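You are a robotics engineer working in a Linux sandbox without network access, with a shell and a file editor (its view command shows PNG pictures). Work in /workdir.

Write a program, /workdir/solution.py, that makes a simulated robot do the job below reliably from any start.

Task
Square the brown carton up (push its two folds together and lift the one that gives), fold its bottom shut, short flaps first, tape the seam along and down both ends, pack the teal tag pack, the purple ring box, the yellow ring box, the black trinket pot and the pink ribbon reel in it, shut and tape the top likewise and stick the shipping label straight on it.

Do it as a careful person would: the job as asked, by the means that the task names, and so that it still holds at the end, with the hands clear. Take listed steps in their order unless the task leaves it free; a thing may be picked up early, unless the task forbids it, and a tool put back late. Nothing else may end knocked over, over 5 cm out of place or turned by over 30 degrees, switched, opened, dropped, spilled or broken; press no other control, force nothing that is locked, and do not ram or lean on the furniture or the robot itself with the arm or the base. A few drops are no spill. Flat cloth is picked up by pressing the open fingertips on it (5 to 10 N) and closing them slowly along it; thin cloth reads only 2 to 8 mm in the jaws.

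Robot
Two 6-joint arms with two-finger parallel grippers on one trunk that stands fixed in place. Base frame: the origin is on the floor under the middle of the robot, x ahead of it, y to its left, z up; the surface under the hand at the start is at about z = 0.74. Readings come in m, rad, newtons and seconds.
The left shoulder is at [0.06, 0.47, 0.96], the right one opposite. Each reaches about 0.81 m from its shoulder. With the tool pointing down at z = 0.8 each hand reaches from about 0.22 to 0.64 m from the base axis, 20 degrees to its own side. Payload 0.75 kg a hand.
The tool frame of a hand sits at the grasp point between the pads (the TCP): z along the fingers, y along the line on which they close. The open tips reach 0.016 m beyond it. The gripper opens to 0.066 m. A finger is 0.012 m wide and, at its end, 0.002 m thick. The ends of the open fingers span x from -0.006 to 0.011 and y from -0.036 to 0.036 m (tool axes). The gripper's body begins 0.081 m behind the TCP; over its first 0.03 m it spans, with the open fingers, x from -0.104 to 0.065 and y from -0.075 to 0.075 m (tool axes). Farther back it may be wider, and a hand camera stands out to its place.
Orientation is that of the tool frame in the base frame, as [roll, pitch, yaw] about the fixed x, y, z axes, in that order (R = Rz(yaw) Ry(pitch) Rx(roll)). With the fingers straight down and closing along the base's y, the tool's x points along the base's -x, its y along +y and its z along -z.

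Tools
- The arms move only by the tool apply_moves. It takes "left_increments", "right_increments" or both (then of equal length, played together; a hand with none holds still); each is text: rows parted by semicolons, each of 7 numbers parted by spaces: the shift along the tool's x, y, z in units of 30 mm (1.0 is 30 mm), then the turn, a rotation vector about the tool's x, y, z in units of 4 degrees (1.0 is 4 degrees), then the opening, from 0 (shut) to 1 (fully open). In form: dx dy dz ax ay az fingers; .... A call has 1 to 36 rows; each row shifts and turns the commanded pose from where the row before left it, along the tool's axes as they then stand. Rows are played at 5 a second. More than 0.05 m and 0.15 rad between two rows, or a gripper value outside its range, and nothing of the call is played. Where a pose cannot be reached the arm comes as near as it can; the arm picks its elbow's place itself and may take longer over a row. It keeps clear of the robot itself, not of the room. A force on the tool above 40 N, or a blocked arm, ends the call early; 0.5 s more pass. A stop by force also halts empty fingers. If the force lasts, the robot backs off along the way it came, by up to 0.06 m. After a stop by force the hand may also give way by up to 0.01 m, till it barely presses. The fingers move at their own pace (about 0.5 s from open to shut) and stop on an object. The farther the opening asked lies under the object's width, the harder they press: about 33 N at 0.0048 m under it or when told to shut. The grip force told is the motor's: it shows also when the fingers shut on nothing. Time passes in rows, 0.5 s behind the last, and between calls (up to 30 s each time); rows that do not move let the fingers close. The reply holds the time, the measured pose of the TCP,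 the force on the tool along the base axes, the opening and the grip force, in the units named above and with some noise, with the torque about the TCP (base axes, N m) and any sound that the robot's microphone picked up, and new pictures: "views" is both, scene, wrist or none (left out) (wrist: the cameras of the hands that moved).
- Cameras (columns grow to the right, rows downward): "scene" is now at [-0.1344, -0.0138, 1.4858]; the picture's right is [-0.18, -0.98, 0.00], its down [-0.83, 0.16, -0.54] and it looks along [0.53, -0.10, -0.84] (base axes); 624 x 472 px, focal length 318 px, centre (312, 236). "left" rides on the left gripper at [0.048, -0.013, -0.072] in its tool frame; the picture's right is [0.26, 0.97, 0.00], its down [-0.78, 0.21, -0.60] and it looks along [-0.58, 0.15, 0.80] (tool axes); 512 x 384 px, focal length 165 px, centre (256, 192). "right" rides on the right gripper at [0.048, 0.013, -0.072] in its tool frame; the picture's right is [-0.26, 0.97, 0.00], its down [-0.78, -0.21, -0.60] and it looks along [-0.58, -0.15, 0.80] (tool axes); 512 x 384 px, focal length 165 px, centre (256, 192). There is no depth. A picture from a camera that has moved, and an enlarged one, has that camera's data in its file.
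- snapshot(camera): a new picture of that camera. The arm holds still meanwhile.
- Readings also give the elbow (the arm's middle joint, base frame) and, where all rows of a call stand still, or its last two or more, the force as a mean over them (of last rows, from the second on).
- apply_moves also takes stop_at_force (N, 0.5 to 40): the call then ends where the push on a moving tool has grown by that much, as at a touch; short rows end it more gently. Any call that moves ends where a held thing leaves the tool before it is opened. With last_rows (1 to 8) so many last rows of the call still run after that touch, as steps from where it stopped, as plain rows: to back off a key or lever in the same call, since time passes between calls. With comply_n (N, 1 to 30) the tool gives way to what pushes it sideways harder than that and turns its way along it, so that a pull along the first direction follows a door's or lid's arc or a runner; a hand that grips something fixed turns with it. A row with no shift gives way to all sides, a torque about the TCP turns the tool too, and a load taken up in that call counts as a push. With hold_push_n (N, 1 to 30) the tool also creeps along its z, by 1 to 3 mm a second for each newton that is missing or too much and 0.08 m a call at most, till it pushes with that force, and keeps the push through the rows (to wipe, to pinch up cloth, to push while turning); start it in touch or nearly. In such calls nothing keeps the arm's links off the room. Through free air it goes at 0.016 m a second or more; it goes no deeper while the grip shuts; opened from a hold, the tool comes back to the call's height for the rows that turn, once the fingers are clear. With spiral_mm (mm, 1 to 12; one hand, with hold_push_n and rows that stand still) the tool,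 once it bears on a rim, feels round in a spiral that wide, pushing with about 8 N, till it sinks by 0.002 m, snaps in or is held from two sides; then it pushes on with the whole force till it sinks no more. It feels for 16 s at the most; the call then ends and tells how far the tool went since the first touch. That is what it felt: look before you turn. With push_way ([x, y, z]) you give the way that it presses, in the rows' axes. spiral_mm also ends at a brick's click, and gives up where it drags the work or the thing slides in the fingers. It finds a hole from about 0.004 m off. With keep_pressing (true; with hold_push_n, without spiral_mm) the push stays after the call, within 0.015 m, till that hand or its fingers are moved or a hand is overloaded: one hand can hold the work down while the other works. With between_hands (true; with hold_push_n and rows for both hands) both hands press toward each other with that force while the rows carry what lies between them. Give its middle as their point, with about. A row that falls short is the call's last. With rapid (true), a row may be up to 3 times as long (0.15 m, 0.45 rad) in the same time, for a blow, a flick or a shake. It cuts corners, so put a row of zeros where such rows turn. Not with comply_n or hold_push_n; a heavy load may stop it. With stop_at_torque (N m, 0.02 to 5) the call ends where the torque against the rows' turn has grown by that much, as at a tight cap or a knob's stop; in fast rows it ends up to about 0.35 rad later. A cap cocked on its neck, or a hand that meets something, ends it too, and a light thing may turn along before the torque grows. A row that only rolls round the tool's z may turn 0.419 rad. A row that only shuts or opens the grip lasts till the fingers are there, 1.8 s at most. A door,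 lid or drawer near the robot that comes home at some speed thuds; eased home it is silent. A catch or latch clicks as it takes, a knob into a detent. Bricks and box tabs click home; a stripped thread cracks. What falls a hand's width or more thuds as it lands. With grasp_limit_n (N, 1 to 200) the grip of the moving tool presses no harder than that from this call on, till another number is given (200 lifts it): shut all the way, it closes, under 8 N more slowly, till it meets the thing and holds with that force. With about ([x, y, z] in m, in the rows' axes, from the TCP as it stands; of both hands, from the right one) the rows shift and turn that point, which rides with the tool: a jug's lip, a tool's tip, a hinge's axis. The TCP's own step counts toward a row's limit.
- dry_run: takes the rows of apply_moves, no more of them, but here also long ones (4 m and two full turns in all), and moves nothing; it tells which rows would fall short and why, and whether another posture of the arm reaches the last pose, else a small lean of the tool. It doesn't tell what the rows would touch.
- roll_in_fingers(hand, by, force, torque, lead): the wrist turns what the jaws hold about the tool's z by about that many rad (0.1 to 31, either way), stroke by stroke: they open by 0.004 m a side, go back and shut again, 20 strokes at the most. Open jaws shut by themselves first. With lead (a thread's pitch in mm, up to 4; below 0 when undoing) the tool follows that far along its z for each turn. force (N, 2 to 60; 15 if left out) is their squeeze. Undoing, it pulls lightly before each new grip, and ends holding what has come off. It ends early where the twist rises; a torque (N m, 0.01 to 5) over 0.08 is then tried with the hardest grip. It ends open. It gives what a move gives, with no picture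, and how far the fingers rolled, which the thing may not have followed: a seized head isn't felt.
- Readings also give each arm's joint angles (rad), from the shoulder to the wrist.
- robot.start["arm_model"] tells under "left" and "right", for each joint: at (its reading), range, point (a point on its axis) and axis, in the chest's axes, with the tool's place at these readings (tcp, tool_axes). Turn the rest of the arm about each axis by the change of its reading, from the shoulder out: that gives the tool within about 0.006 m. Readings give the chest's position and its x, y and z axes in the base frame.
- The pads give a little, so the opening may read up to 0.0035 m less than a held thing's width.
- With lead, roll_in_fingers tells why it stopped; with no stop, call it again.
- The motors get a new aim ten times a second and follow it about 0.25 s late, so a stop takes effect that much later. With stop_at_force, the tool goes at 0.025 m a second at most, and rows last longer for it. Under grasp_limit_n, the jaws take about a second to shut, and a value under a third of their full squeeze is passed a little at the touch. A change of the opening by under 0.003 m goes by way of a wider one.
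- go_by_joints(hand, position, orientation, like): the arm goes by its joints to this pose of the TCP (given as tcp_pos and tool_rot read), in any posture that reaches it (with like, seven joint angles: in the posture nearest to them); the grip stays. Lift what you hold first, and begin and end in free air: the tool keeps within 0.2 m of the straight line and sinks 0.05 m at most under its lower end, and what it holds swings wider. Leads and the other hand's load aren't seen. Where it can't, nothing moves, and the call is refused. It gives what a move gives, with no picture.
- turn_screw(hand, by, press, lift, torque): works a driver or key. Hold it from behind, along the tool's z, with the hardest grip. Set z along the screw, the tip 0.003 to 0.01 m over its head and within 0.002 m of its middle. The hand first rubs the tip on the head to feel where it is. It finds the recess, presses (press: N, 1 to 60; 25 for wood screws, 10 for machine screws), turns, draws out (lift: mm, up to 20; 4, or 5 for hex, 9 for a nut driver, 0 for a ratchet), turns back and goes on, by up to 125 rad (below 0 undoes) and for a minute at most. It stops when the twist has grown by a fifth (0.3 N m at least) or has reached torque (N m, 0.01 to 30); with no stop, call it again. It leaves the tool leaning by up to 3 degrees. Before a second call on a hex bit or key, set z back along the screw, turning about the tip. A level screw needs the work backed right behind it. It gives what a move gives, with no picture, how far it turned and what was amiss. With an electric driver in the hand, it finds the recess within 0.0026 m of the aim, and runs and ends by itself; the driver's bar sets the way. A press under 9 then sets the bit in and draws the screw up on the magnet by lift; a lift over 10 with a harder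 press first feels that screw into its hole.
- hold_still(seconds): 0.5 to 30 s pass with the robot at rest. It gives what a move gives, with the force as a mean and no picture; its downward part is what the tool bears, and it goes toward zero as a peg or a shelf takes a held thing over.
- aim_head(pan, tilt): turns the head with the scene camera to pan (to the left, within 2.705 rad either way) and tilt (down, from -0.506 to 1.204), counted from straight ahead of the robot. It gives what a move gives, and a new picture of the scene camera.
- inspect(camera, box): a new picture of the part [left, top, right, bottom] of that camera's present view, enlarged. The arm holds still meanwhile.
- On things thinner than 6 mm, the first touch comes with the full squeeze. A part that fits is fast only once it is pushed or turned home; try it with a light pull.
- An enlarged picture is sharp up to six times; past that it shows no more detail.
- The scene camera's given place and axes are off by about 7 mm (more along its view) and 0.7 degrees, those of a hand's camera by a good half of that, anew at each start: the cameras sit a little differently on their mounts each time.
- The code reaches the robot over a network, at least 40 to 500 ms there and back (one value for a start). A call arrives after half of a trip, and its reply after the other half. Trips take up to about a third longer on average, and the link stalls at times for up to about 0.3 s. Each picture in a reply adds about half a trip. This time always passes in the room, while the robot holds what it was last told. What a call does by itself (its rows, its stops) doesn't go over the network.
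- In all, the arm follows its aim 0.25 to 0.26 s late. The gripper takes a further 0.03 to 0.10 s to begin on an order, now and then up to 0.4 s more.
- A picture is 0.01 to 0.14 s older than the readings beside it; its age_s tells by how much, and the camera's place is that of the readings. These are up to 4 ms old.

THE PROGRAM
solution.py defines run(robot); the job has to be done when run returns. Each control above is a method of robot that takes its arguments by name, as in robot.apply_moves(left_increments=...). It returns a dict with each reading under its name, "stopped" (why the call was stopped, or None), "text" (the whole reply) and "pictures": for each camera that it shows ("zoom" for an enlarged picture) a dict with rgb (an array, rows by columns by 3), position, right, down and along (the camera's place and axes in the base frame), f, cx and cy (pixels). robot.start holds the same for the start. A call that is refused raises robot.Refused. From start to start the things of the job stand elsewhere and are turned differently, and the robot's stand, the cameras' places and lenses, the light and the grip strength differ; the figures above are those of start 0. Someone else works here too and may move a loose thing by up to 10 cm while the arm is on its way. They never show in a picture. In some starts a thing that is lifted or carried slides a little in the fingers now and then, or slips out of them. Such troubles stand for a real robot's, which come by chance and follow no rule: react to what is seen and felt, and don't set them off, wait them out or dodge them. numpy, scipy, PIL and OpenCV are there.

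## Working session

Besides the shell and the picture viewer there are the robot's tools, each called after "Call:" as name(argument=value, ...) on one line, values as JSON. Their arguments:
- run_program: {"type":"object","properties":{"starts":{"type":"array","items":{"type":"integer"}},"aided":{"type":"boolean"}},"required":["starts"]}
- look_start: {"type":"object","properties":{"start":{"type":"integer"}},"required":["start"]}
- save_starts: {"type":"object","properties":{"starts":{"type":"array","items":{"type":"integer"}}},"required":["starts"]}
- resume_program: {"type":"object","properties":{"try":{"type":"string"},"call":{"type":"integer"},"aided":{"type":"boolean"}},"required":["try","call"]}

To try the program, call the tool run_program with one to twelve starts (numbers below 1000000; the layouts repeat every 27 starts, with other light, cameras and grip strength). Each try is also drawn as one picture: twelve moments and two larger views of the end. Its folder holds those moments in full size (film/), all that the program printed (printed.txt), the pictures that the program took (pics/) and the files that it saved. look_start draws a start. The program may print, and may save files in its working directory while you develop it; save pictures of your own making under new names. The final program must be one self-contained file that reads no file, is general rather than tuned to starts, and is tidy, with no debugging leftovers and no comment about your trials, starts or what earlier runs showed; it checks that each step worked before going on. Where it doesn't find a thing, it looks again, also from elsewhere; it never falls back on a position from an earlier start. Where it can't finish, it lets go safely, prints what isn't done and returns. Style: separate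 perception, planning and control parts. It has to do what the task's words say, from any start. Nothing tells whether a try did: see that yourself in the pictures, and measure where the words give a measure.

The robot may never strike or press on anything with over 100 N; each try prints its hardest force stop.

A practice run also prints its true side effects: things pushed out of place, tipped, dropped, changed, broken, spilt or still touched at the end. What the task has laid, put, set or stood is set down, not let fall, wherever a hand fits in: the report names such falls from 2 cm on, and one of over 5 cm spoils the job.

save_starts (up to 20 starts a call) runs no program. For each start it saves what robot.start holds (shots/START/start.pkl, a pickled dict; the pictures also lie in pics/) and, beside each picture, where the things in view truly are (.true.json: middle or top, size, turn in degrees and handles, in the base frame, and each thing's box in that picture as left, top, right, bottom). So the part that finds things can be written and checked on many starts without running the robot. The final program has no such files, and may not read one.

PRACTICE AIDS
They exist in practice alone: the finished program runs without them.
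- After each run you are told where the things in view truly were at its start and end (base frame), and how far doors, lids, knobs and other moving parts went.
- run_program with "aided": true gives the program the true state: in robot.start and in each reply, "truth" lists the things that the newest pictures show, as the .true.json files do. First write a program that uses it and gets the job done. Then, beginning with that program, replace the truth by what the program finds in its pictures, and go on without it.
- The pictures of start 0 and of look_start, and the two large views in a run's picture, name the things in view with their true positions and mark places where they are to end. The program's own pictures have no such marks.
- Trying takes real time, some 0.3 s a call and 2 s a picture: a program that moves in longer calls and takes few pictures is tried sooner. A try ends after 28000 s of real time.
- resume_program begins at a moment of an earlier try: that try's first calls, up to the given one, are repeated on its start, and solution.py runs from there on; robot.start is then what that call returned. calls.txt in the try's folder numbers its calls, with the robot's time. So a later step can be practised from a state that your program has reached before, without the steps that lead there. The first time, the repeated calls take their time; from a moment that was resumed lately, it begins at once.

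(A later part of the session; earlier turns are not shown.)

```bash
cd /workdir && cat src/y_common.py src/z_dev.py src/p_job.py build.py
```

```text
def held(th, side, splay, r=0.042, oblique=20, along=0.0, flip=1):
    """tool pose, in the standing tube's frame, pinching a long flap"""
    t, s, o = rad(th), rad(splay), rad(oblique)
    e = vec(0, side * math.sin(s), math.cos(s))
    crease = vec(side * 0.075 * math.cos(t) + along, side * (0.075 * math.sin(t) + 0.0017), 0.165)
    return Pose(crease + r * e, tool_axes(-e * math.cos(o) + X * math.sin(o), flip * np.cross(e, X)))
def lying(C, th):
    """standing-type frame of the tube that lies with its front wall in frame C"""
    u, v = C.R[:, 0], C.R[:, 1]; t = rad(th)
    return Pose(C.at(0.075 * math.cos(t), 0.12, 0.0034 + 0.075 * math.sin(t)), np.column_stack([-u, -Z, -v]))
def raised(C, th, tilt, yaw, centre):
    """the lying tube tilted up about its far edge, yawed, with the middle of its walls over centre"""
    S = lying(C, th).turned(C.R[:, 0], -rad(tilt), C.at(0, 0.12, 0)).turned(Z, rad(yaw))
    return S.shifted((centre - S.at(0, 0, 0.12)) * vec(1, 1, 0))
def truebox():
    """standing frame (origin on the table, x along the seam, away from the robot) from the truth"""
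    t = LAST['brown carton inside']; yaw = wrap(rad(t['yaw']), math.pi)
    return Pose(vec(*t['top'][:2], TABLE), turn(Z, yaw))
def shortpose(S, hand, out, up, crease=0.165, tau=22):
    """shut finger tips `out` beyond the crease of this hand's end wall and `up` above it"""
    e = 1 if hand == 'right' else -1
    return S @ tip(vec(e * (0.111 + out), 0, crease + up), vec(0, e * math.sin(rad(tau)), -math.cos(rad(tau))), -e * X, x=0.001)
def shortarc(S, hand, a, r=0.055, **k):
    k.setdefault('tau', np.interp(a, (70, 135), (23, 15))); a = rad(a); t = 0.005
    return shortpose(S, hand, -r * math.sin(a) + t * math.cos(a), r * math.cos(a) + t * math.sin(a), **k)
def post(hand, P): return max(ARMS[hand].postures(P), key=lambda q: q[4])
def brace(S, depth, gap=0.0, crease=0.165, tau=57):
    """right hand with its tips `depth` below the crease and `gap` from the inside of the left wall"""
    return tip(S.at(0, 0.0735 - gap, crease - depth), *axes(tau, 90, -90, S.R[:, 0]), x=-0.006)
def longarc(S, hand, a, x=0.0, r=0.058, crease=0.165):
    e = 1 if hand == 'left' else -1; tau = np.interp(a, (55, 90), (70, 52)); a = rad(a); t = 0.004
    return tip(S.at(x, e * (0.0755 - r * math.sin(a) + t * math.cos(a)), crease + r * math.cos(a) + t * math.sin(a)), *axes(tau, -90 * e, -90, S.R[:, 0]), x=0.004)
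# ---- development helpers (not part of the final program) ----
import pickle, base64, time
np.set_printoptions(precision=4, suppress=True, linewidth=200)
TRUTH = {}; LAST = {}
def T(name): return TRUTH.get(name)
def angs():
    return ' '.join('%s=%d' % (''.join(w[0] for w in t['name'].split()[2:]), round(t['now'])) for t in TRUTH.values() if 'now' in t and (abs(t['now']) >= 1 or 'wall' in t['name']))
def show(d, tag, hands=HANDS):
    c = T('brown carton inside')
    print('[%s] #%d' % (tag, d.robot.n), ' | '.join('%s %s e%s F%s w%.1f' % (h[0], d.arms[h].pose.p.round(3), ((d.arms[h].pose.p - d.arms[h].aim.p) * 1000).round(0), d.arms[h].force.round(0), d.arms[h].width * 1000) for h in hands),
          angs(), (c['top'], c['yaw']) if c else '', (d.reading.get('stopped') or '')[:50], *[l[:80] for l in d.reading['text'].split('\n') if 'sound' in l or 'hear' in l])
LOG = []
class Counting:
    def __init__(self, robot, n=0):
        self._r = robot; self.n = n; self.start = robot.start; self.Refused = robot.Refused
        self.note(robot.start)
    def note(self, r):
        if r.get('truth') is not None:
            TRUTH.clear(); TRUTH.update({t['name']: t for t in r['truth']}); LAST.update(TRUTH)
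    def __getattr__(self, name):
        f = getattr(self._r, name)
        def g(**k):
            self.n += 1
            r = f(**k); self.note(r)
            return r
        return g
def plain(x):
    if isinstance(x, Pose): return ('Pose', x.p, x.R)
    if isinstance(x, dict): return {k: plain(v) for k, v in x.items()}
    if isinstance(x, list): return [plain(v) for v in x]
    return x
def unplain(x):
    if isinstance(x, tuple) and len(x) == 3 and isinstance(x[0], str) and x[0] == 'Pose': return Pose(x[1], x[2])
    if isinstance(x, dict): return {k: unplain(v) for k, v in x.items()}
    if isinstance(x, list): return [unplain(v) for v in x]
    return x
def checkpoint(d, eyes, tag, **extra):
    h = eyes.head
    st = dict(n=d.robot.n, arms={k: {f: getattr(a, f) for f in ('offsets', 'lead', 'push', 'strain', 'opening', 'posture', 'command')} for k, a in d.arms.items()},
              cal=eyes.calibration.values, head=(h.rgb.shape[:2] + (0,), h.pose.p, h.pose.R, h.f, h.centre),
              reading={k: v for k, v in d.reading.items() if k != 'pictures'}, extra=extra)
    pickle.dump(plain(st), open('ck_%s.pkl' % tag, 'wb'))
    print('CHECKPOINT', tag, 'call', d.robot.n, 't', d.reading['time'])
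def begin(robot):
    if RESUME is None:
        d = Driver(Counting(robot)); eyes = Eyes(d); d.shots = calibrate(d, eyes); checkpoint(d, eyes, 'cal')
        return d, eyes, {}
    st = unplain(pickle.loads(base64.b64decode(RESUME)))
    c = Counting(robot, st['n']); c.start = st['reading']; c.note(st['reading'])
    d = Driver(c); eyes = Eyes(d)
    for k, a in st['arms'].items(): vars(d.arms[k]).update(a)
    eyes.calibration = Calibration(st['cal']); s, p, R, f, ce = st['head']; eyes.head = Picture(np.zeros(s), Pose(p, R), f, ce)
    return d, eyes, st['extra']
def keep(pic, name):
    pickle.dump((pic.rgb, pic.pose.p, pic.pose.R, pic.f, pic.centre), open('%s.pic' % name, 'wb'))
    cv2.imwrite('%s.png' % name, pic.rgb[..., ::-1]); return pic
def loadpic(path):
    rgb, p, R, f, c = pickle.load(open(path, 'rb')); return Picture(rgb, Pose(p, R), f, c)
def truegun(guess):
    """true gun frame (origin roller centre) from truth"""
    t = T('red tape gun')
    if t is None: return None
    c = np.array(t['centre']); h = np.array(t['handles'][0])
    def res(w):
        R = Rotation.from_rotvec(w).as_matrix() @ guess.R
        return [*((R @ vec(-0.093, -0.018, 0) - (h - c)) / 0.0005), (deg(math.acos(np.clip(R[2, 2], -1, 1))) - t['tilt']) / 0.3,
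                deg(wrap(bearing(R[:, 0]) - rad(t['yaw']))) * math.hypot(R[0, 0], R[1, 0]) / 0.3, *(w * 2)]
    s = optimize.least_squares(res, np.zeros(3) + 1e-3)
    R = Rotation.from_rotvec(s.x).as_matrix() @ guess.R
    if s.cost > 10: print('  (truegun cost %.1f)' % s.cost)
    return Pose(c - R @ vec(-0.142, 0.051, 0), R)
def gs(G):
    return 'roller %s x %s axis %s' % (G.p, G.R[:, 0].round(3), G.R[:, 2].round(3))
def chk(hand, poses, q=None):
    A = ARMS[hand]; out = []
    for P in poses:
        q = A.solve(P, q)
        out.append(None if q is None else (np.degrees(q).round(0), round(A.margin(q), 2)))
    return out
def trueflat():
    if T('brown carton'):
        t = T('brown carton'); u = heading(rad(t['yaw'])); return Pose(vec(*t['centre'][:2], TABLE), np.column_stack([u, np.cross(Z, u), Z]))
    t = LAST['brown carton inside']; u = heading(rad(t['yaw'])); v = np.cross(Z, u)
    return Pose(vec(*t['top'][:2], TABLE) + 0.04 * v, np.column_stack([u, v, Z]))
def tip(point, fingers, closing, x=0.0025, y=0):
    R = tool_axes(fingers, closing); return Pose(point - R @ vec(x, y, 0.016), R)
def lean(hand, point, tau):
    """finger direction leaning tau degrees away from the shoulder"""
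    r = unit((point - ARMS[hand].shoulder) * vec(1, 1, 0))
    return r * math.sin(rad(tau)) - Z * math.cos(rad(tau)), np.cross(Z, r)
def dry(d, paths):
    texts = {}
    for h, poses in paths.items():
        last = d.arms[h].command; rows = []
        for P in poses:
            s = last.inv() @ P; last = P
            rows.append(' '.join('%.4f' % v for v in [*(s.p / 0.03), *(rotvec(s.R) / rad(4)), d.arms[h].opening / FULL_OPENING]))
        texts[h + '_increments'] = '; '.join(rows)
    return d.robot.dry_run(**texts)
def axes(tau, psi, roll, base=X):
    """fingers lean tau toward heading psi from base; roll 0 = closing in the vertical plane (y forward-up)"""
    w = turn(Z, rad(psi)) @ base; f = w * math.sin(rad(tau)) - Z * math.cos(rad(tau))
    return f, turn(f, rad(roll)) @ (w * math.cos(rad(tau)) + Z * math.sin(rad(tau)))
def lowtip(point, fc, opening=0):
    R = tool_axes(*fc); g = opening / 2
    cs = np.array([[x, y, .016] for x in (-.006, .008) for y in (-g - .002, g + .002)]); z = (cs @ R.T)[:, 2]
    return Pose(point - R @ cs[z < z.min() + 0.001].mean(0), R)
def A(n):
    if n == 'wall':
        return next((a for a in (A('left wall'), A('right wall'), A('back wall') and 180 - A('back wall')) if a is not None), None)
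    return (T('brown carton ' + n) or {}).get('now')
# ======================================================================================
# The job
# ======================================================================================

MIRROR = {'right': vec(1, 1, 1, 1, 1, 1), 'left': vec(-1, 1, 1, -1, 1, -1)}
PARKED = vec(-0.25, -0.70, 2.25, 0, 1.5, -0.25)
SURVEY = [vec(0.70, 0.30, 1.55, 0.0, 1.05, 0.15), vec(0.90, 0.35, 1.60, -0.83, 1.40, -0.05),
          vec(1.28, 0.08, 1.95, -0.80, 1.35, 0.72), vec(1.33, -0.10, 2.10, -0.90, 1.12, 2.30),
          vec(0.55, -0.22, 2.36, -0.80, 0.45, 0.90), vec(-0.07, -0.62, 2.44, 0.78, 1.10, -0.30)]


def park(driver, hands=HANDS):
    driver.glide({hand: PARKED * MIRROR[hand] for hand in hands})


def calibrate(driver, eyes):
    eyes.aim_head(-0.12, 0.88)
    shots = []
    for posture in SURVEY:
        driver.glide({hand: posture * MIRROR[hand] for hand in HANDS})
        driver.call('hold_still', seconds=0.5)
        shots += [eyes.raw(hand) for hand in HANDS]
    park(driver)
    for point, radius in (((0.7, -0.1, 0.87), 0.17), ((0.47, 0.17, 0.77), 0.17), ((0.45, -0.3, 0.76), 0.22)):
        shots.append(eyes.raw('scene', eyes.box_around(vec(*point), radius)))
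    eyes.calibration, doubt = Calibration.fit(shots)
    for hand, arm in driver.arms.items():
        arm.offsets = eyes.calibration.offsets(hand)
        arm.anchor(0.0, arm.posture + arm.offsets)
    return shots


#!/usr/bin/env python3
"""build.py exp/x.py [runs/NNN/ck_tag.pkl]  -> solution.py (dev build)"""
import sys,glob,base64
src=''.join(open(f).read() for f in sorted(glob.glob('/workdir/src/*.py')))
res=None
if len(sys.argv)>2:
    res=base64.b64encode(open(glob.glob(sys.argv[2])[0],'rb').read()).decode()
src+='\nRESUME = %r\n'%res+open(sys.argv[1]).read()
open('/workdir/solution.py','w').write(src)
compile(src,'solution.py','exec')
```

```bash
cd /workdir && for e in e22 e23 e26 e27 e28 e29 e32; do echo "#### $e"; cat exp/$e.py; done; cat geo.py lib.py
```

```text
#### e22
def run(robot):
    d,eyes,st=begin(robot)
    C=trueflat(); G=Pose([0.445,-0.06,TABLE],np.column_stack([-Y,X,Z]))
    d.left.opening=d.right.opening=0
    def both(F,h): return {'left':lowtip(F.at(-0.06,0,h),axes(28,-60,-90)),'right':lowtip(F.at(0.11,0,h+0.004),axes(15,60,0))}
    up=both(C,0.2); lo=both(C,0.05)
    d.glide({h:[up[h],lo[h]] for h in HANDS}); d.go(both(C,0.02),speed=0.08)
    P={h:-9*Z for h in HANDS}
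    d.move(both(C,0.008),speed=0.05); d.move(both(C,0.008),push=P); show(d,'press')
    d.move(both(G,0.008),push=P,speed=0.05,rest=1); show(d,'dragged')
    d.go(both(G,0.06)); show(d,'up')
    C=trueflat(); u,v=C.R[:,0],C.R[:,1]
    checkpoint(d,eyes,'drag',C=C)
    U=0.015; f,c=axes(45,12,0,v)
    def L(uu,vv,h): return lowtip(C.at(uu,vv,h),axes(42,-72,-90,v),0.04)
    def R(uu,vv,h): return tip(C.at(uu,vv,h),f,c,y=-0.033)
    def where(): return C.local(d.right.pose.at(0.0025,-0.033,0.016))
    d.left.opening=0.04; d.right.opening=0.066
    print(chk('left',[L(0,0.015,0.01)]),chk('right',[R(U,-0.13,0.01)]))
    d.glide({'left':[L(-0.03,0.015,0.12),L(-0.01,0.015,0.05)],'right':[R(0.1,-0.135,0.12),R(U,-0.135,0.06)]})
    d.go({'right':R(U,-0.135,0.02),'left':L(-0.01,0.015,0.025)},speed=0.08)
    h=0.006
    d.go({'right':R(U,-0.135,h)},speed=0.04); print(where())
    d.move({'left':L(-0.01,0.015,0.009)},speed=0.05); d.move({'left':L(-0.01,0.015,0.009)},push={'left':-14*Z}); show(d,'pin',['left'])
    d.move({'right':R(U,-0.116,h)},speed=0.04); show(d,'in',['right']); print(where())
    def arc(th,r=0.07): return R(U,-0.045-r*math.cos(rad(th)),h+r*math.sin(rad(th)))
    def step(tag,P,**k):
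        d.move({'right':P},speed=0.05,**k); print(tag,A('left bottom flap'),where(),d.right.force,(T('brown carton') or {}).get('centre'))
    step('up',[arc(10),arc(20),arc(30),arc(40)])
    step('down',[arc(25),arc(8)])
    step('deep',arc(8,0.06))
    step('up',[arc(25,0.06),arc(45,0.06),arc(60,0.06)])
    step('down',[arc(45,0.06),arc(25,0.065),arc(10,0.1)])
    d.go({'right':R(0.1,-0.14,0.1),'left':L(-0.03,0.015,0.1)}); show(d,'free')
    checkpoint(d,eyes,'bent',C=trueflat())
#### e23
def run(robot):
    d,eyes,st=begin(robot)
    C=trueflat(); u,v=C.R[:,0],C.R[:,1]
    def L(uu,vv,h): return lowtip(C.at(uu,vv,h),axes(40,-30,-90,v))
    def R(uu,h,tau=32,vv=-0.04): return tip(C.at(uu,vv,h),*axes(tau,90,0,v),y=-0.033)
    def where(): return C.local(d.right.pose.at(0.0025,-0.033,0.016))
    d.left.opening=0; d.right.opening=0.066
    print(chk('left',[L(-0.04,-0.11,0.004)]),chk('right',[R(0.27,0.003),R(0.11,0.14,55)]))
    d.glide({'left':[L(-0.04,-0.135,0.12),L(-0.04,-0.135,0.05)],'right':[R(0.27,0.12),R(0.272,0.05)]})
    d.go({'left':L(-0.04,-0.135,0.015),'right':R(0.272,0.015)},speed=0.06)
    d.go({'left':L(-0.04,-0.128,0.007),'right':R(0.272,0.003)},speed=0.04); print(where())
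    d.move({'left':[L(-0.04,-0.11,0.007),L(-0.04,-0.11,0.003)]},speed=0.04); d.move({'left':L(-0.04,-0.11,0.003)},push={'left':-16*Z}); show(d,'pin',['left'])
    d.move({'right':R(0.255,0.003)},speed=0.04); show(d,'in',['right']); print(where())
    checkpoint(d,eyes,'inC',C=C)
    def arc(t,r=0.145): return R(0.11+r*math.cos(rad(t)),0.003+r*math.sin(rad(t)),min(55,32+t/2))
    def step(tag,P,**k):
        d.move({'right':P},speed=0.05,**k); print(tag,A('left wall'),A('left bottom flap'),A('front bottom flap'),where(),d.right.force,[(T('brown carton') or {}).get(k) for k in ('centre','yaw','tilt')])
    for t in (5,10,20,30): step(t,arc(t))
    step('back',[arc(20),arc(10),arc(3)])
    step('deep',arc(3,0.135))
    for t in (20,35,50): step(t,arc(t,0.135))
    eyes.zoom(C.at(0.05,-0.05,0.05),0.22); show(d,'look')
    checkpoint(d,eyes,'up',C=C)
    step('back',[arc(35,0.135),arc(20,0.135),arc(8,0.135)])
#### e26
def run(robot):
    d,eyes,st=begin(robot)
    C=trueflat(); u,v=C.R[:,0],C.R[:,1]
    def L(uu,vv,h): return lowtip(C.at(uu,vv,h),axes(40,-30,-90,v))
    def R(uu,h,tau=32,vv=-0.04): return tip(C.at(uu,vv,h),*axes(tau,90,0,v),y=-0.033)
    def arc(t,r=0.145): return R(0.11+r*math.cos(rad(t)),0.003+r*math.sin(rad(t)),min(55,32+t/2))
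    d.move({'right':[arc(35,0.135),arc(20,0.135),arc(8,0.14),R(0.28,0.03,35)]},speed=0.06)
    d.go({'left':[L(-0.04,-0.14,0.015),L(-0.04,-0.14,0.06)],'right':R(0.28,0.08,10)})
    C=trueflat(); u,v=C.R[:,0],C.R[:,1]; t0=A('wall'); print(t0)
    def S(uu,h): return lowtip(C.at(uu,0,h),axes(35,-90,-90,v),0.066)
    def K(t,back=0,below=0.018):
        c=C.at(0.11+0.15*math.cos(rad(t))+0.003+back,0,0.005+0.15*math.sin(rad(t)))
        Rm=tool_axes(*axes(max(0,10-t/6),90,90,v)); return Pose(c-Rm@vec(0.009+0.3*below,0,0.016-below),Rm)
    d.left.opening=0.066
    d.glide({'left':[S(-0.125,0.12),S(-0.125,0.05)],'right':[K(t0,0.015).shifted(0.05*Z)]})
    d.go({'left':S(-0.122,0.003),'right':K(t0,0.012)},speed=0.05)
    def step(ts,f=0):
        d.move({'left':S(-0.112,0.002),'right':[K(t) for t in ts]},speed=0.06,push={'left':f*u,'right':-f*u}); print(ts,A('wall'))
    step([t0],3); step([t0+5,30,45],5); step([60,75,84],2); step([75,60,45,30],0)
    d.go({'left':[S(-0.125,0.01),S(-0.13,0.15)],'right':[K(30,0.02),K(30,0.02).shifted(0.08*Z)]})
    C=trueflat(); t0=A('wall'); print(t0,C)
    checkpoint(d,eyes,'sq')
    S0=lying(C,t0); r=0.046
    P0=Pose((S0@held(t0,-1,0,r,0)).p+0.002*Z,(S0@held(t0,-1,28,r,0)).R)
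    pre=P0.shifted(-0.05*C.R[:,1]+0.004*Z); hi=pre.shifted(0.07*Z)
    def post(P): return max(ARMS['right'].postures(P),key=lambda q:q[4])
    print(np.degrees([post(hi),post(pre),post(P0)]).round())
    d.right.opening=0.05
    d.glide({'right':post(hi),'left':PARKED*MIRROR['left']}); show(d,'hi',['right'])
    d.go({'right':pre}); show(d,'pre',['right'])
    d.go({'right':P0},speed=0.05); show(d,'P0',['right'])
    far=C.at(0,0.12,0)
    def tilted(a): return Pose(P0.turned(C.R[:,0],-rad(a),far).p,P0.R)
    d.move({'right':[(tilted(4),0.03),(tilted(9),0.016),(tilted(14),0.007),(tilted(16),0)]},speed=0.08,rest=2); show(d,'grip',['right'])
    checkpoint(d,eyes,'pinch',C=C,t0=t0)
    cen=vec(0.41,-0.095,0); c0=S0.at(0,0,.12)
    for tilt,yaw,k in ((30,-20,.2),(45,-45,.4),(60,-65,.6),(75,-80,.8),(90,-90,1)):
        S=raised(C,t0,tilt,yaw,c0+(cen-c0)*k+vec(0,-0.03,0)*math.sin(math.pi*k)).shifted(0.008*Z)
        d.move({'right':S@held(t0,-1,3,r,0)},speed=0.1); show(d,'t%d'%tilt,['right']); print(T('brown carton'))
    S=Pose(vec(*cen[:2],TABLE))
    d.move({'right':S@held(t0,-1,3,r,0)},speed=0.05); show(d,'down',['right']); print(T('brown carton'))
    checkpoint(d,eyes,'stand',C=C,t0=t0)
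#### e27
def run(robot):
    d,eyes,st=begin(robot)
    C=trueflat(); t0=A('wall')
    S0=lying(C,t0); r=0.046
    P0=Pose((S0@held(t0,-1,0,r,0)).p+0.002*Z,(S0@held(t0,-1,33,r,0)).R)
    pre=P0.shifted(-0.037*C.R[:,1]+0.004*Z); hi=pre.shifted(0.07*Z)
    def post(P): return max(ARMS['right'].postures(P),key=lambda q:q[4])
    print(np.degrees([post(hi),post(pre),post(P0)]).round())
    d.right.opening=0.05
    d.glide({'right':post(hi),'left':PARKED*MIRROR['left']}); show(d,'hi',['right'])
    d.go({'right':pre}); show(d,'pre',['right'])
    d.go({'right':P0},speed=0.05); show(d,'P0',['right'])
    far=C.at(0,0.12,0)
    def tilted(a): return Pose(P0.turned(C.R[:,0],-rad(a),far).p,P0.R)
    d.move({'right':[(tilted(4),0.03),(tilted(9),0.016),(tilted(14),0.007),(tilted(16),0)]},speed=0.08,rest=2); show(d,'grip',['right'])
    checkpoint(d,eyes,'pinch',C=C,t0=t0)
    cen=vec(0.41,-0.095,0); c0=S0.at(0,0,.12)
    for tilt,yaw,k in ((30,-20,.2),(45,-45,.4),(60,-65,.6),(75,-80,.8),(90,-90,1)):
        S=raised(C,t0,tilt,yaw,c0+(cen-c0)*k+vec(0,-0.03,0)*math.sin(math.pi*k)).shifted(0.008*Z)
        d.move({'right':S@held(t0,-1,3,r,0)},speed=0.1); show(d,'t%d'%tilt,['right']); print(T('brown carton'))
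    S=Pose(vec(*cen[:2],TABLE))
    d.move({'right':S@held(t0,-1,3,r,0)},speed=0.05); show(d,'down',['right']); print(T('brown carton'))
    checkpoint(d,eyes,'stand',C=C,t0=t0)
#### e28
def run(robot):
    d,eyes,st=begin(robot)
    f=T('brown carton')['centre']; b=T('brown carton back wall')['centre']; t0=A('wall')
    S=Pose(vec((f[0]+b[0])/2,(f[1]+b[1])/2,TABLE+0.003)); r=0.046
    def Lp(th,sp): return S@held(th,1,sp,r,18,-0.02)
    def Rp(th,sp): return S@held(th,-1,sp,r,0)
    d.move({'right':Rp(t0,3)}); show(d,'r',['right'])
    P0=Pose(Lp(t0,4).p,Lp(t0,28).R)
    d.left.opening=0.05
    d.glide({'left':[P0.shifted(vec(-0.03,0.1,0.08)),P0.shifted(0.055*Z)]}); show(d,'hi',['left'])
    d.go({'left':P0.shifted(0.04*Z)}); d.go({'left':P0},speed=0.06); show(d,'P0')
    d.move({'left':[(Pose(Lp(t0,s).p,P0.R),o) for s,o in ((10,0.03),(17,0.015),(23,0.006),(25,0))],'right':[Rp(t0,s) for s in (10,17,23,25)]},rest=2); show(d,'grip')
    checkpoint(d,eyes,'two',S=S,t0=t0)
    for th in (50,70,90,110,130,145,160,170):
        d.move({'left':Lp(th,25),'right':Rp(th,25)},speed=0.05); show(d,'th%d'%th)
    eyes.zoom(S.at(0,0,0.18),0.25)
    checkpoint(d,eyes,'flat',S=S)
    for th in (150,130,110,90):
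        d.move({'left':Lp(th,25),'right':Rp(th,25)},speed=0.05); show(d,'th%d'%th)
    checkpoint(d,eyes,'back',S=S)
    d.move({'left':[Lp(90,10),(Lp(90,10),0.04)],'right':[Rp(90,10),(Rp(90,10),0.04)]},rest=2); show(d,'open')
    d.go({'left':Lp(90,10).shifted(vec(0,0.02,0.08)),'right':Rp(90,10).shifted(vec(0,-0.02,0.08))}); show(d,'up')
    checkpoint(d,eyes,'square',S=S)
#### e29
def run(robot):
    d,eyes,st=begin(robot)
    S=st['S']; r=0.046
    def Lp(th,sp): return S@held(th,1,sp,r,18,-0.02)
    def Rp(th,sp): return S@held(th,-1,sp,r,0)
    S=Pose(vec(0.365,-0.10,TABLE+0.004))
    d.move({'left':Lp(90,25),'right':Rp(90,25)},speed=0.06); show(d,'moved')
    d.move({'left':[Lp(90,a) for a in (40,55,68)],'right':[Rp(90,a) for a in (40,55,68)]}); show(d,'splay')
    d.move({'left':[Lp(90,50),Lp(90,30),(Lp(90,30),0.04)],'right':[Rp(90,50),Rp(90,30),(Rp(90,30),0.04)]},rest=2); show(d,'open')
    d.go({h:P.shifted(-0.06*P.R[:,2]) for h,P in (('left',Lp(90,30)),('right',Rp(90,30)))}); show(d,'up')
    checkpoint(d,eyes,'splayed')
    S=truebox()
    d.left.opening=d.right.opening=0
    d.glide({h:shortpose(S,h,0.035,0.11) for h in HANDS})
    d.go({h:shortpose(S,h,0.035,0.055) for h in HANDS}); show(d,'ready')
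    checkpoint(d,eyes,'ready',S=S)
    def arc(*angles,**k): d.move({h:[shortarc(S,h,a) for a in angles] for h in HANDS},speed=0.08,**k)
    def say(tag): print(tag,A('left bottom flap'),A('right bottom flap'),A('wall'),d.left.force.round(),d.right.force.round(),T('brown carton inside'))
    arc(0,20,40,60); say(60); arc(75,90); say(90); arc(70,50,30); say('rest')
    arc(50,70,90,110); say(110); arc(90,70,50); say('rest')
    arc(70,90,110,125); say(125); arc(105,85,60); say('rest')
    arc(85,105,125,138); say(138); arc(120,100,80,65); say('rest')
    d.go({h:shortpose(S,h,-0.04,0.13) for h in HANDS}); show(d,'done')
    eyes.zoom(S.at(0,0,0.16),0.2)
    checkpoint(d,eyes,'short')
#### e32
def run(robot):
    d,eyes,st=begin(robot)
    S=st['S']
    def arc(*angles,**k): d.move({h:[shortarc(S,h,a) for a in angles] for h in HANDS},speed=0.08,**k)
    def say(tag): print(tag,angs(),d.left.force.round(),d.right.force.round(),[LAST['brown carton inside'][k] for k in ('top','yaw')])
    arc(0,20,40,60,80,100,115,127); d.call('hold_still',seconds=4); say(127); arc(105,85,65,45); say('rest')
    d.go({h:shortpose(S,h,-0.01,0.10,tau=30) for h in HANDS}); show(d,'done')
    S=truebox()
    def B(up): return bridge(S,up,0.165,30,0,y=-0.006)
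    out=startarc(S,-40).shifted(0.035*S.R[:,1])
    d.glide({'left':[out.shifted(0.08*Z),out],'right':post('right',B(0.13))})
    d.go({'left':out,'right':B(0.05)}); show(d,'over')
    checkpoint(d,eyes,'over',S=S)
    for up in (0.02,0.008,-0.004): d.move({'right':B(up)},speed=0.05); say(up)
    eyes.zoom(S.at(0,0,0.16),0.16)
    for a in ((-30,-10),(10,),(30,),(48,)):
        d.move({'left':[startarc(S,b) for b in a]},speed=0.06); say(a)
    checkpoint(d,eyes,'held',S=S)
    d.move({'right':B(0.03)},speed=0.06); say('R up')
    d.move({'right':B(0.10),'left':[startarc(S,60),startarc(S,75),startarc(S,90)]},speed=0.06); say('L down')
    eyes.zoom(S.at(0,0,0.16),0.16)
    checkpoint(d,eyes,'first',S=S)
"""offline clearance model"""
from lib import *
def boxpts(x,y,z,n=4): return np.array([[a,b,c] for a in np.linspace(*x,n) for b in np.linspace(*y,n) for c in np.linspace(*z,n)])
def handpts(opening):
    g=opening/2; P=[]; N=[]
    for s in (-1,1):
        for t in np.linspace(0,1,8):
            z=0.016-0.068*t
            for x in (-0.006-0.023*t,0.008+0.021*t):
                for y in (0,0.002+min(0.024,0.026*t)): P.append([x,s*(g+y),z]); N.append('finger')
        for p in boxpts((-0.029,0.029),(s*g,s*(g+0.026)),(-0.075,-0.052),2): P.append(p); N.append('finger')
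    for n,b in (('rail',((-.025,.025),(-.076,.076),(-.10,-.075))),('d405',((-.12,-.07),(-.021,.021),(-.135,-.093))),('arm405',((-.07,-.02),(-.012,.012),(-.125,-.10))),('cube',((.04,.062),(-.022,.022),(-.097,-.072))),('motor',((-.04,.025),(-.025,.025),(-.135,-.10))),('wrist',((-.035,.035),(-.035,.035),(-.235,-.135)))):
        for p in boxpts(*b): P.append(p); N.append(n)
    return np.array(P),np.array(N)
def world(hand,pose,opening):
    P,N=handpts(opening); W=pose.at(P); q=ARMS[hand].solve(pose)
    if q is not None:
        el,wr,_=ARMS[hand].links(q); F=np.array([el+(wr-el)*t+o for t in np.linspace(0.3,1,8) for o in np.r_[np.eye(3),-np.eye(3)]*0.03])
        W=np.r_[W,F]; N=np.r_[N,['fore']*len(F)]
    return W,N
def boxdist(W,F,half):
    e=np.abs(F.local(W))-half; return np.linalg.norm(np.maximum(e,0),axis=1)+np.minimum(e.max(1),0)
PLATE=(Pose([-0.3,0,0.4]),vec(0.478,1,0.433))
def report(hand,pose,opening=0.0,boxes={},tag='',skip=()):
    W,N=world(hand,pose,opening); q=ARMS[hand].solve(pose); out=[]
    for n,(F,h) in dict(plate=PLATE,table=(Pose([0.6,0,0.64]),vec(0.38,1,0.1)),**boxes).items():
        dd=boxdist(W,F,h); m=~np.isin(N,skip) if n!='plate' else np.ones(len(N),bool)
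        if n=='table': m=N!='finger'
        k=np.where(m)[0][dd[m].argmin()]
        if dd[k]<0.04: out.append('%s/%s %d'%(n,N[k],dd[k]*1000))
    print(tag,hand[0],None if q is None else (np.degrees(q).round(0).astype(int).tolist(),round(float(ARMS[hand].margin(q)),2)),*out,sep=' | ')
def between(Pl,ol,Pr,orr):
    A,Na=world('left',Pl,ol); B,Nb=world('right',Pr,orr); D=np.linalg.norm(A[:,None]-B[None],axis=2); i,j=np.unravel_index(D.argmin(),D.shape); return round(D.min()*1000),str(Na[i]),str(Nb[j])
def tube(C,th,T=0.0034):
    """panels of the lying carton at wall angle th (deg): name -> (frame, half sizes), walls and flaps together"""
    t=rad(th); e=vec(math.cos(t),0,math.sin(t)); n=vec(-math.sin(t),0,math.cos(t)); A=vec(-.11,0,T); B=vec(.11,0,T); Rw=np.column_stack([e,Y,n])
    return {'left':(C@Pose(A+.075*e+T/2*n,Rw),vec(.075,.12,T/2)),'right':(C@Pose(B+.075*e-T/2*n,Rw),vec(.075,.12,T/2)),'back':(C@Pose(A+.15*e+.11*X+T/2*Z),vec(.11,.12,T/2))}
def clear(hand,pose,opening,boxes,skip=()):
    W,N=world(hand,pose,opening); m=~np.isin(N,skip); out={}
    for n,(F,h) in boxes.items():
        dd=boxdist(W[m],F,h); out[n]=(round(dd.min()*1000),str(N[m][dd.argmin()]))
    return out
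def tube2(C,th,fl=0,T=0.0034):
    """like tube, with the left bottom flap bent outward by fl deg"""
    b=tube(C,th); F,h=b['left']; H=F@Pose([0,-.045,0],turn(X,-rad(fl)))
    b['left']=(F@Pose([0,.0375,0]),vec(.075,.0825,T/2)); b['flap']=(H@Pose([0,-.0375,0]),vec(.075,.0375,T/2)); return b
def score(hand,P,opening,boxes={},need=0.008):
    q=ARMS[hand].solve(P)
    if q is None: return -9,'reach',None
    W,N=world(hand,P,opening); s={'joint':ARMS[hand].margin(q)/0.15*need,'q4':(abs(q[4])-0.2)/0.15*need,'plate':boxdist(W,*PLATE).min(),'table':W[N!='finger',2].min()-0.74}
    for n,(F,h,*x) in boxes.items(): s[n]=boxdist(W,F,h).min()+(x[0] if x else 0)
    k=min(s,key=s.get); return s[k],k,q
def axes(tau,psi,roll,base=X):
    """fingers lean tau toward heading psi; roll 0 = closing in the vertical plane (y forward-up)"""
    w=turn(Z,rad(psi))@base; f=w*math.sin(rad(tau))-Z*math.cos(rad(tau)); return f,turn(f,rad(roll))@(w*math.cos(rad(tau))+Z*math.sin(rad(tau)))
import glob as _g
for _f in sorted(_g.glob('/workdir/src/*.py')): exec(compile(open(_f).read(),_f,'exec'))
```

```bash
cd /workdir && cat src/c_cameras.py; ls runs/042_start7 runs/045_start7; cat runs/042_start7/printed.txt | tail -30
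```

```text
# ======================================================================================
# Perception: pictures, and the calibration of cameras and joints against one another
# ======================================================================================

class Picture:
    """An image with the pose (x right, y down, z along) and lens of the camera that took it."""

    def __init__(self, rgb, pose, f, centre):
        self.rgb, self.pose, self.f, self.centre = rgb, pose, f, np.array(centre, float)

    @classmethod
    def given(cls, data):
        axes = Rotation.from_matrix(np.column_stack([data['right'], data['down'], data['along']]))
        return cls(np.asarray(data['rgb']), Pose(data['position'], axes.as_matrix()), data['f'],
                   (data['cx'], data['cy']))

    def pixels(self, points):
        """Where the points show; far outside the image for those behind the camera."""
        local = self.pose.local(points)
        return self.centre + self.f * local[..., :2] / np.maximum(local[..., 2:], 1e-3)

    def rays(self, pixels):
        flat = (np.asarray(pixels, float) - self.centre) / self.f
        return np.concatenate([flat, np.ones_like(flat[..., :1])], -1) @ self.pose.R.T

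    def on_level(self, pixels, height):
        rays = self.rays(pixels)
        return self.pose.p + rays * (height - self.pose.p[2]) / rays[..., 2:]

    def shows(self, points, border=2):
        pixels = self.pixels(points)
        return np.all((pixels > border) & (pixels < np.array(self.rgb.shape[1::-1]) - border), -1)

    def sample(self, points):
        """Colours at an image-shaped array of points."""
        pixels = np.clip(self.pixels(points) - 0.5, -10, 5000).astype(np.float32)
        return cv2.remap(self.rgb, pixels[..., 0], pixels[..., 1], cv2.INTER_LINEAR, borderMode=cv2.BORDER_REPLICATE)


def grid(frame, xs, ys, step):
    """Points on a frame's x-y plane: x along the columns, y down the rows."""
    x, y = np.meshgrid(np.arange(*xs, step), np.arange(*ys, step))
    return frame.at(np.stack([x, y, np.zeros_like(x)], -1))


class Features:
    """SIFT features of a picture, taken after warping it onto a plane so that all views look alike."""

    STEP = 0.0012

    def __init__(self, picture, points):
        grey = cv2.cvtColor(picture.sample(points), cv2.COLOR_RGB2GRAY)
        keys, codes = cv2.SIFT_create(600, contrastThreshold=0.02).detectAndCompute(
            grey, picture.shows(points, 4).astype(np.uint8))
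        small = [i for i, key in enumerate(keys) if key.size < 14]
        self.spots = np.array([keys[i].pt for i in small], np.float32).reshape(-1, 2)
        self.angles = np.array([keys[i].angle for i in small])
        self.sizes = np.array([keys[i].size for i in small])
        if small:
            self.codes = np.sqrt(codes[small] / codes[small].sum(1, keepdims=True))
            places = points[0, 0] + self.spots @ np.array([points[0, 1] - points[0, 0], points[1, 0] - points[0, 0]])
            self.flat = (picture.pixels(places) - picture.centre) / picture.f

    def matches(self, other, slack):
        """Index pairs of features that look alike and agree with one plane to within `slack`."""
        if min(len(self.spots), len(other.spots)) < 8:
            return []
        unlike = 2 - 2 * self.codes @ other.codes.T
        i, j = np.nonzero(unlike < 0.32)
        fits = ((np.linalg.norm(self.spots[i] - other.spots[j], axis=1) < 0.09 / self.STEP)
                & (np.abs(wrap(self.angles[i] - other.angles[j], 360)) < 25)
                & (np.abs(np.log(self.sizes[i] / other.sizes[j])) < 0.4))
        table = np.full(unlike.shape, 4, np.float32)
        table[i[fits], j[fits]] = unlike[i[fits], j[fits]]
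        i, j = np.arange(len(table)), table.argmin(1)
        best, second = np.partition(table, 1, axis=1)[:, :2].T
        clear = (table.argmin(0)[j] == i) & (best < 0.16) & (best < 0.5 * second)
        i, j = i[clear], j[clear]
        if len(i) < 8:
            return []
        agree = cv2.findHomography(self.spots[i], other.spots[j], cv2.RANSAC, slack / self.STEP)[1]
        return list(zip(i[agree[:, 0] > 0], j[agree[:, 0] > 0])) if agree is not None and agree.sum() >= 7 else []


def feature_tracks(pictures):
    """Sightings of points common to several pictures: (picture index, track index, ray slopes)."""
    upright = Pose((0.63, 0, TABLE), tool_axes(vec(0.87, 0, -0.5), vec(-0.5, 0, -0.87)))
    level = Pose((0, 0, TABLE + 0.015), tool_axes(-Z, -X))
    planes = [(grid(upright, (-0.25, 0.5), (-0.42, 0.06), Features.STEP), 0.003),
              (grid(level, (-0.38, 0.6), (-0.72, -0.2), Features.STEP), 0.01)]
    sightings, links = {}, []
    for plane, (points, slack) in enumerate(planes):
        found = [Features(picture, points) for picture in pictures]
        for a, b in zip(*np.triu_indices(len(found), 1)):
            for pair in found[a].matches(found[b], slack):
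                keys = [(view, plane, *found[view].flat[k].round(5)) for view, k in zip((a, b), pair)]
                links.append([sightings.setdefault(key, len(sightings)) for key in keys])
    if not links:
        raise Trouble('the cameras see nothing in common')
    graph = sparse.coo_matrix((np.ones(len(links)), np.transpose(links)), shape=(len(sightings),) * 2)
    track = sparse.csgraph.connected_components(graph, directed=False)[1]
    table = np.array(list(sightings))
    view = table[:, 0].astype(int)
    length = np.bincount(track)
    distinct = np.bincount(np.unique(np.c_[track, view], axis=0)[:, 0])
    keep = ((length >= 3) & (length == distinct))[track]
    return view[keep], np.unique(track[keep], return_inverse=True)[1], table[keep, 2:]


class Calibration:
    """Joint offsets and camera mounts, found by making the rays of all cameras meet."""

    SPREAD = np.r_[np.tile([0.03] * 6 + [0.004] * 3 + [0.008] * 3, 2), [0.007] * 3, [0.012] * 3]

    def __init__(self, values=None):
        self.values = np.zeros(len(self.SPREAD)) if values is None else values

    def offsets(self, hand):
        return self.values[12 * HANDS.index(hand):][:6]

    def true_pose(self, camera, given, read_joints):
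        """Where a camera truly stood that was reported at `given`."""
        if camera == 'scene':
            return given @ nudge(self.values[24:])
        model = ARMS[camera]
        mount = model.tool(read_joints).inv() @ given @ nudge(self.values[12 * HANDS.index(camera) + 6:])
        return model.tool(read_joints + self.offsets(camera)) @ mount

    @classmethod
    def fit(cls, shots):
        """shots: [(camera, picture as given, joint readings)]. Returns the fit and its doubt (m) at the tools."""
        view, track, flat = feature_tracks([picture for _, picture, _ in shots])
        bearings = np.c_[flat, np.ones(len(flat))] / np.sqrt(1 + (flat ** 2).sum(1, keepdims=True))
        gather = sparse.csr_matrix((np.ones(len(track)), (track, np.arange(len(track)))))
        weight = np.ones(len(track))

        def misses(values):
            poses = [cls(values).true_pose(camera, picture.pose, q) for camera, picture, q in shots]
            origin = np.array([pose.p for pose in poses])[view]
            ray = np.einsum('nij,nj->ni', np.array([pose.R for pose in poses])[view], bearings)
            across = (np.eye(3) - ray[:, :, None] * ray[:, None, :]) * weight[:, None, None]
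            normal = (gather @ across.reshape(-1, 9)).reshape(-1, 3, 3) + 1e-6 * np.eye(3)
            pull = gather @ np.einsum('nij,nj->ni', across, origin) + 1e-6 * vec(0.6, 0, 0.8)
            seen = np.linalg.solve(normal, pull[..., None])[track, :, 0] - origin
            return np.cross(ray, seen) / np.linalg.norm(seen, axis=1, keepdims=True)

        def costs(values):
            return np.r_[(misses(values) * np.sqrt(weight)[:, None]).ravel() / 0.004, values / cls.SPREAD]

        values = np.zeros(len(cls.SPREAD))
        for _ in range(10):
            now = costs(values)
            slopes = np.transpose([(costs(values + step) - now) / 1e-6 for step in 1e-6 * np.eye(len(values))])
            values = values - np.linalg.lstsq(slopes, now, rcond=None)[0]
            miss = np.linalg.norm(misses(values), axis=1)
            weight = 1 / (1 + (miss / (2 * np.median(miss))) ** 2)
        spread = np.sqrt(np.diag(np.linalg.inv(slopes.T @ slopes)))
        print('calibration', len(track), np.bincount(view), np.median(miss), (values * 1000).round(0), (spread * 1000).round(1))  # DEV
        return cls(values), 0.4 * spread[[0, 1, 2, 12, 13, 14]].max() + np.median(miss)


class Eyes:
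    """Takes pictures whose camera poses are the true ones."""

    def __init__(self, driver):
        self.driver = driver
        self.calibration = Calibration()
        self.head = None

    def aim_head(self, pan, tilt):
        self.head = Picture.given(self.driver.call('aim_head', pan=pan, tilt=tilt)['pictures']['scene'])

    def raw(self, camera, box=None):
        """A shot as the robot reports it: (camera, picture, joint readings)."""
        if box is None:
            data = self.driver.call('snapshot', camera=camera)['pictures'][camera]
        else:
            data = self.driver.call('inspect', camera=camera, box=box)['pictures']['zoom']
        joints = self.driver.arms[camera].read_joints if camera in HANDS else None
        return camera, Picture.given(data), joints

    def corrected(self, shot):
        camera, picture, joints = shot
        return Picture(picture.rgb, self.calibration.true_pose(camera, picture.pose, joints), picture.f,
                       picture.centre)

    def look(self, camera):
        return self.corrected(self.raw(camera))

    def box_around(self, point, radius):
        """The part of the head camera's view that holds a ball, shaped like the whole view."""
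        head = self.corrected(('scene', self.head, None))
        size = np.array(head.rgb.shape[1::-1])
        half = np.minimum(size / size[1] * head.f * radius / head.pose.local(point)[2], size / 2)
        middle = np.clip(head.pixels(point), half, size - half)
        return [int(round(v)) for v in (*(middle - half), *(middle + half))]

    def zoom(self, point, radius):
        """An enlarged picture of the head camera around a point."""
        return self.corrected(self.raw('scene', self.box_around(point, radius)))


runs/042_start7:
calls.txt
ck_ready.pkl
ck_splayed.pkl
film
film.png
printed.txt
solution.py

runs/045_start7:
calls.txt
ck_first.pkl
ck_held.pkl
ck_over.pkl
film
film.png
pics
printed.txt
solution.py
[up] #181 l [0.326 0.029 0.997] e[-0.  0. -0.] F[ 3. -4.  1.] w40.7 | r [ 0.362 -0.232  0.997] e[-1. -1. -1.] F[ 0.  0. -2.] w40.4 bbf=-32 fbf=-31 bw=90 lbf=-13 rw=90 lw=90 ([0.362, -0.101, 0.901], -179.0) 
CHECKPOINT splayed call 181 t 210.4
[ready] #185 l [ 0.216 -0.099  0.966] e[ 0. -0. -4.] F[ 1. -8.  1.] w0.1 | r [ 0.508 -0.103  0.971] e[ 0.  0. -2.] F[8. 4. 1.] w0.1 lbf=-13 rw=90 lw=90 fbf=-31 bbf=-32 ltf=-1 ([0.362, -0.101, 0.901], -179.0) 
CHECKPOINT ready call 185 t 216.6
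60 46.3 36.0 82.9 [-6.  5.  2.] [7. 3. 3.] {'name': 'brown carton inside', 'top': [0.373, -0.108, 0.901], 'size': [0.208, 0.138], 'yaw': 177.0}
90 78.9 71.4 83.5 [-4.  5.  3.] [1. 0. 5.] {'name': 'brown carton inside', 'top': [0.372, -0.104, 0.901], 'size': [0.208, 0.138], 'yaw': 177.0}
rest 39.5 35.5 84.3 [ 4. -8.  0.] [-4. -4. -2.] {'name': 'brown carton inside', 'top': [0.373, -0.103, 0.901], 'size': [0.208, 0.138], 'yaw': 176.0}
110 98.4 92.7 87.4 [-2.  8.  4.] [-2. -4.  4.] {'name': 'brown carton inside', 'top': [0.371, -0.1, 0.901], 'size': [0.208, 0.138], 'yaw': 177.0}
rest 50.1 47.5 87.4 [ 1. -4. -1.] [-4. -2. -1.] {'name': 'brown carton inside', 'top': [0.37, -0.101, 0.901], 'size': [0.208, 0.138], 'yaw': 176.0}
125 116.5 109.3 87.4 [-2.  4.  3.] [-3. -3.  3.] {'name': 'brown carton inside', 'top': [0.37, -0.1, 0.901], 'size': [0.208, 0.138], 'yaw': 176.0}
rest 61.3 57.4 88.1 [ 5. -6. -0.] [-0.  1. -2.] {'name': 'brown carton inside', 'top': [0.368, -0.101, 0.901], 'size': [0.208, 0.138], 'yaw': 176.0}
138 130.0 122.6 87.7 [1. 0. 4.] [-6. -4.  2.] {'name': 'brown carton inside', 'top': [0.369, -0.1, 0.901], 'size': [0.208, 0.138], 'yaw': 176.0}
rest 68.9 64.9 87.9 [ 4. -7.  0.] [-1.  0. -3.] {'name': 'brown carton inside', 'top': [0.368, -0.1, 0.901], 'size': [0.208, 0.138], 'yaw': 176.0}
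Traceback (most recent call last):
  File "solution.py", line 747, in run
    d.go({h:shortpose(S,h,-0.04,0.13) for h in HANDS}); show(d,'done')
    ~~~~^^^^^^^^^^^^^^^^^^^^^^^^^^^^^^^^^^^^^^^^^^^^^^
  File "solution.py", line 318, in go
    return self.move(goals, free=tuple(goals), **options)
           ~~~~~~~~~^^^^^^^^^^^^^^^^^^^^^^^^^^^^^^^^^^^^^
  File "solution.py", line 313, in move
    paths[hand] = [(q, opening, push.get(hand, np.zeros(3))) for q, opening in zip(self.arms[hand].plan(poses), openings)]
                                                                                   ~~~~~~~~~~~~~~~~~~~~^^^^^^^
  File "solution.py", line 227, in plan
    raise Trouble('the %s hand cannot reach %s %s' % (self.hand, pose, q))
<run_path>.Trouble: the left hand cannot reach Pose([ 0.2909 -0.0972  1.0502], z=[ 0.007 -0.375 -0.927], y=[ 1.     0.017 -0.   ]) None
```

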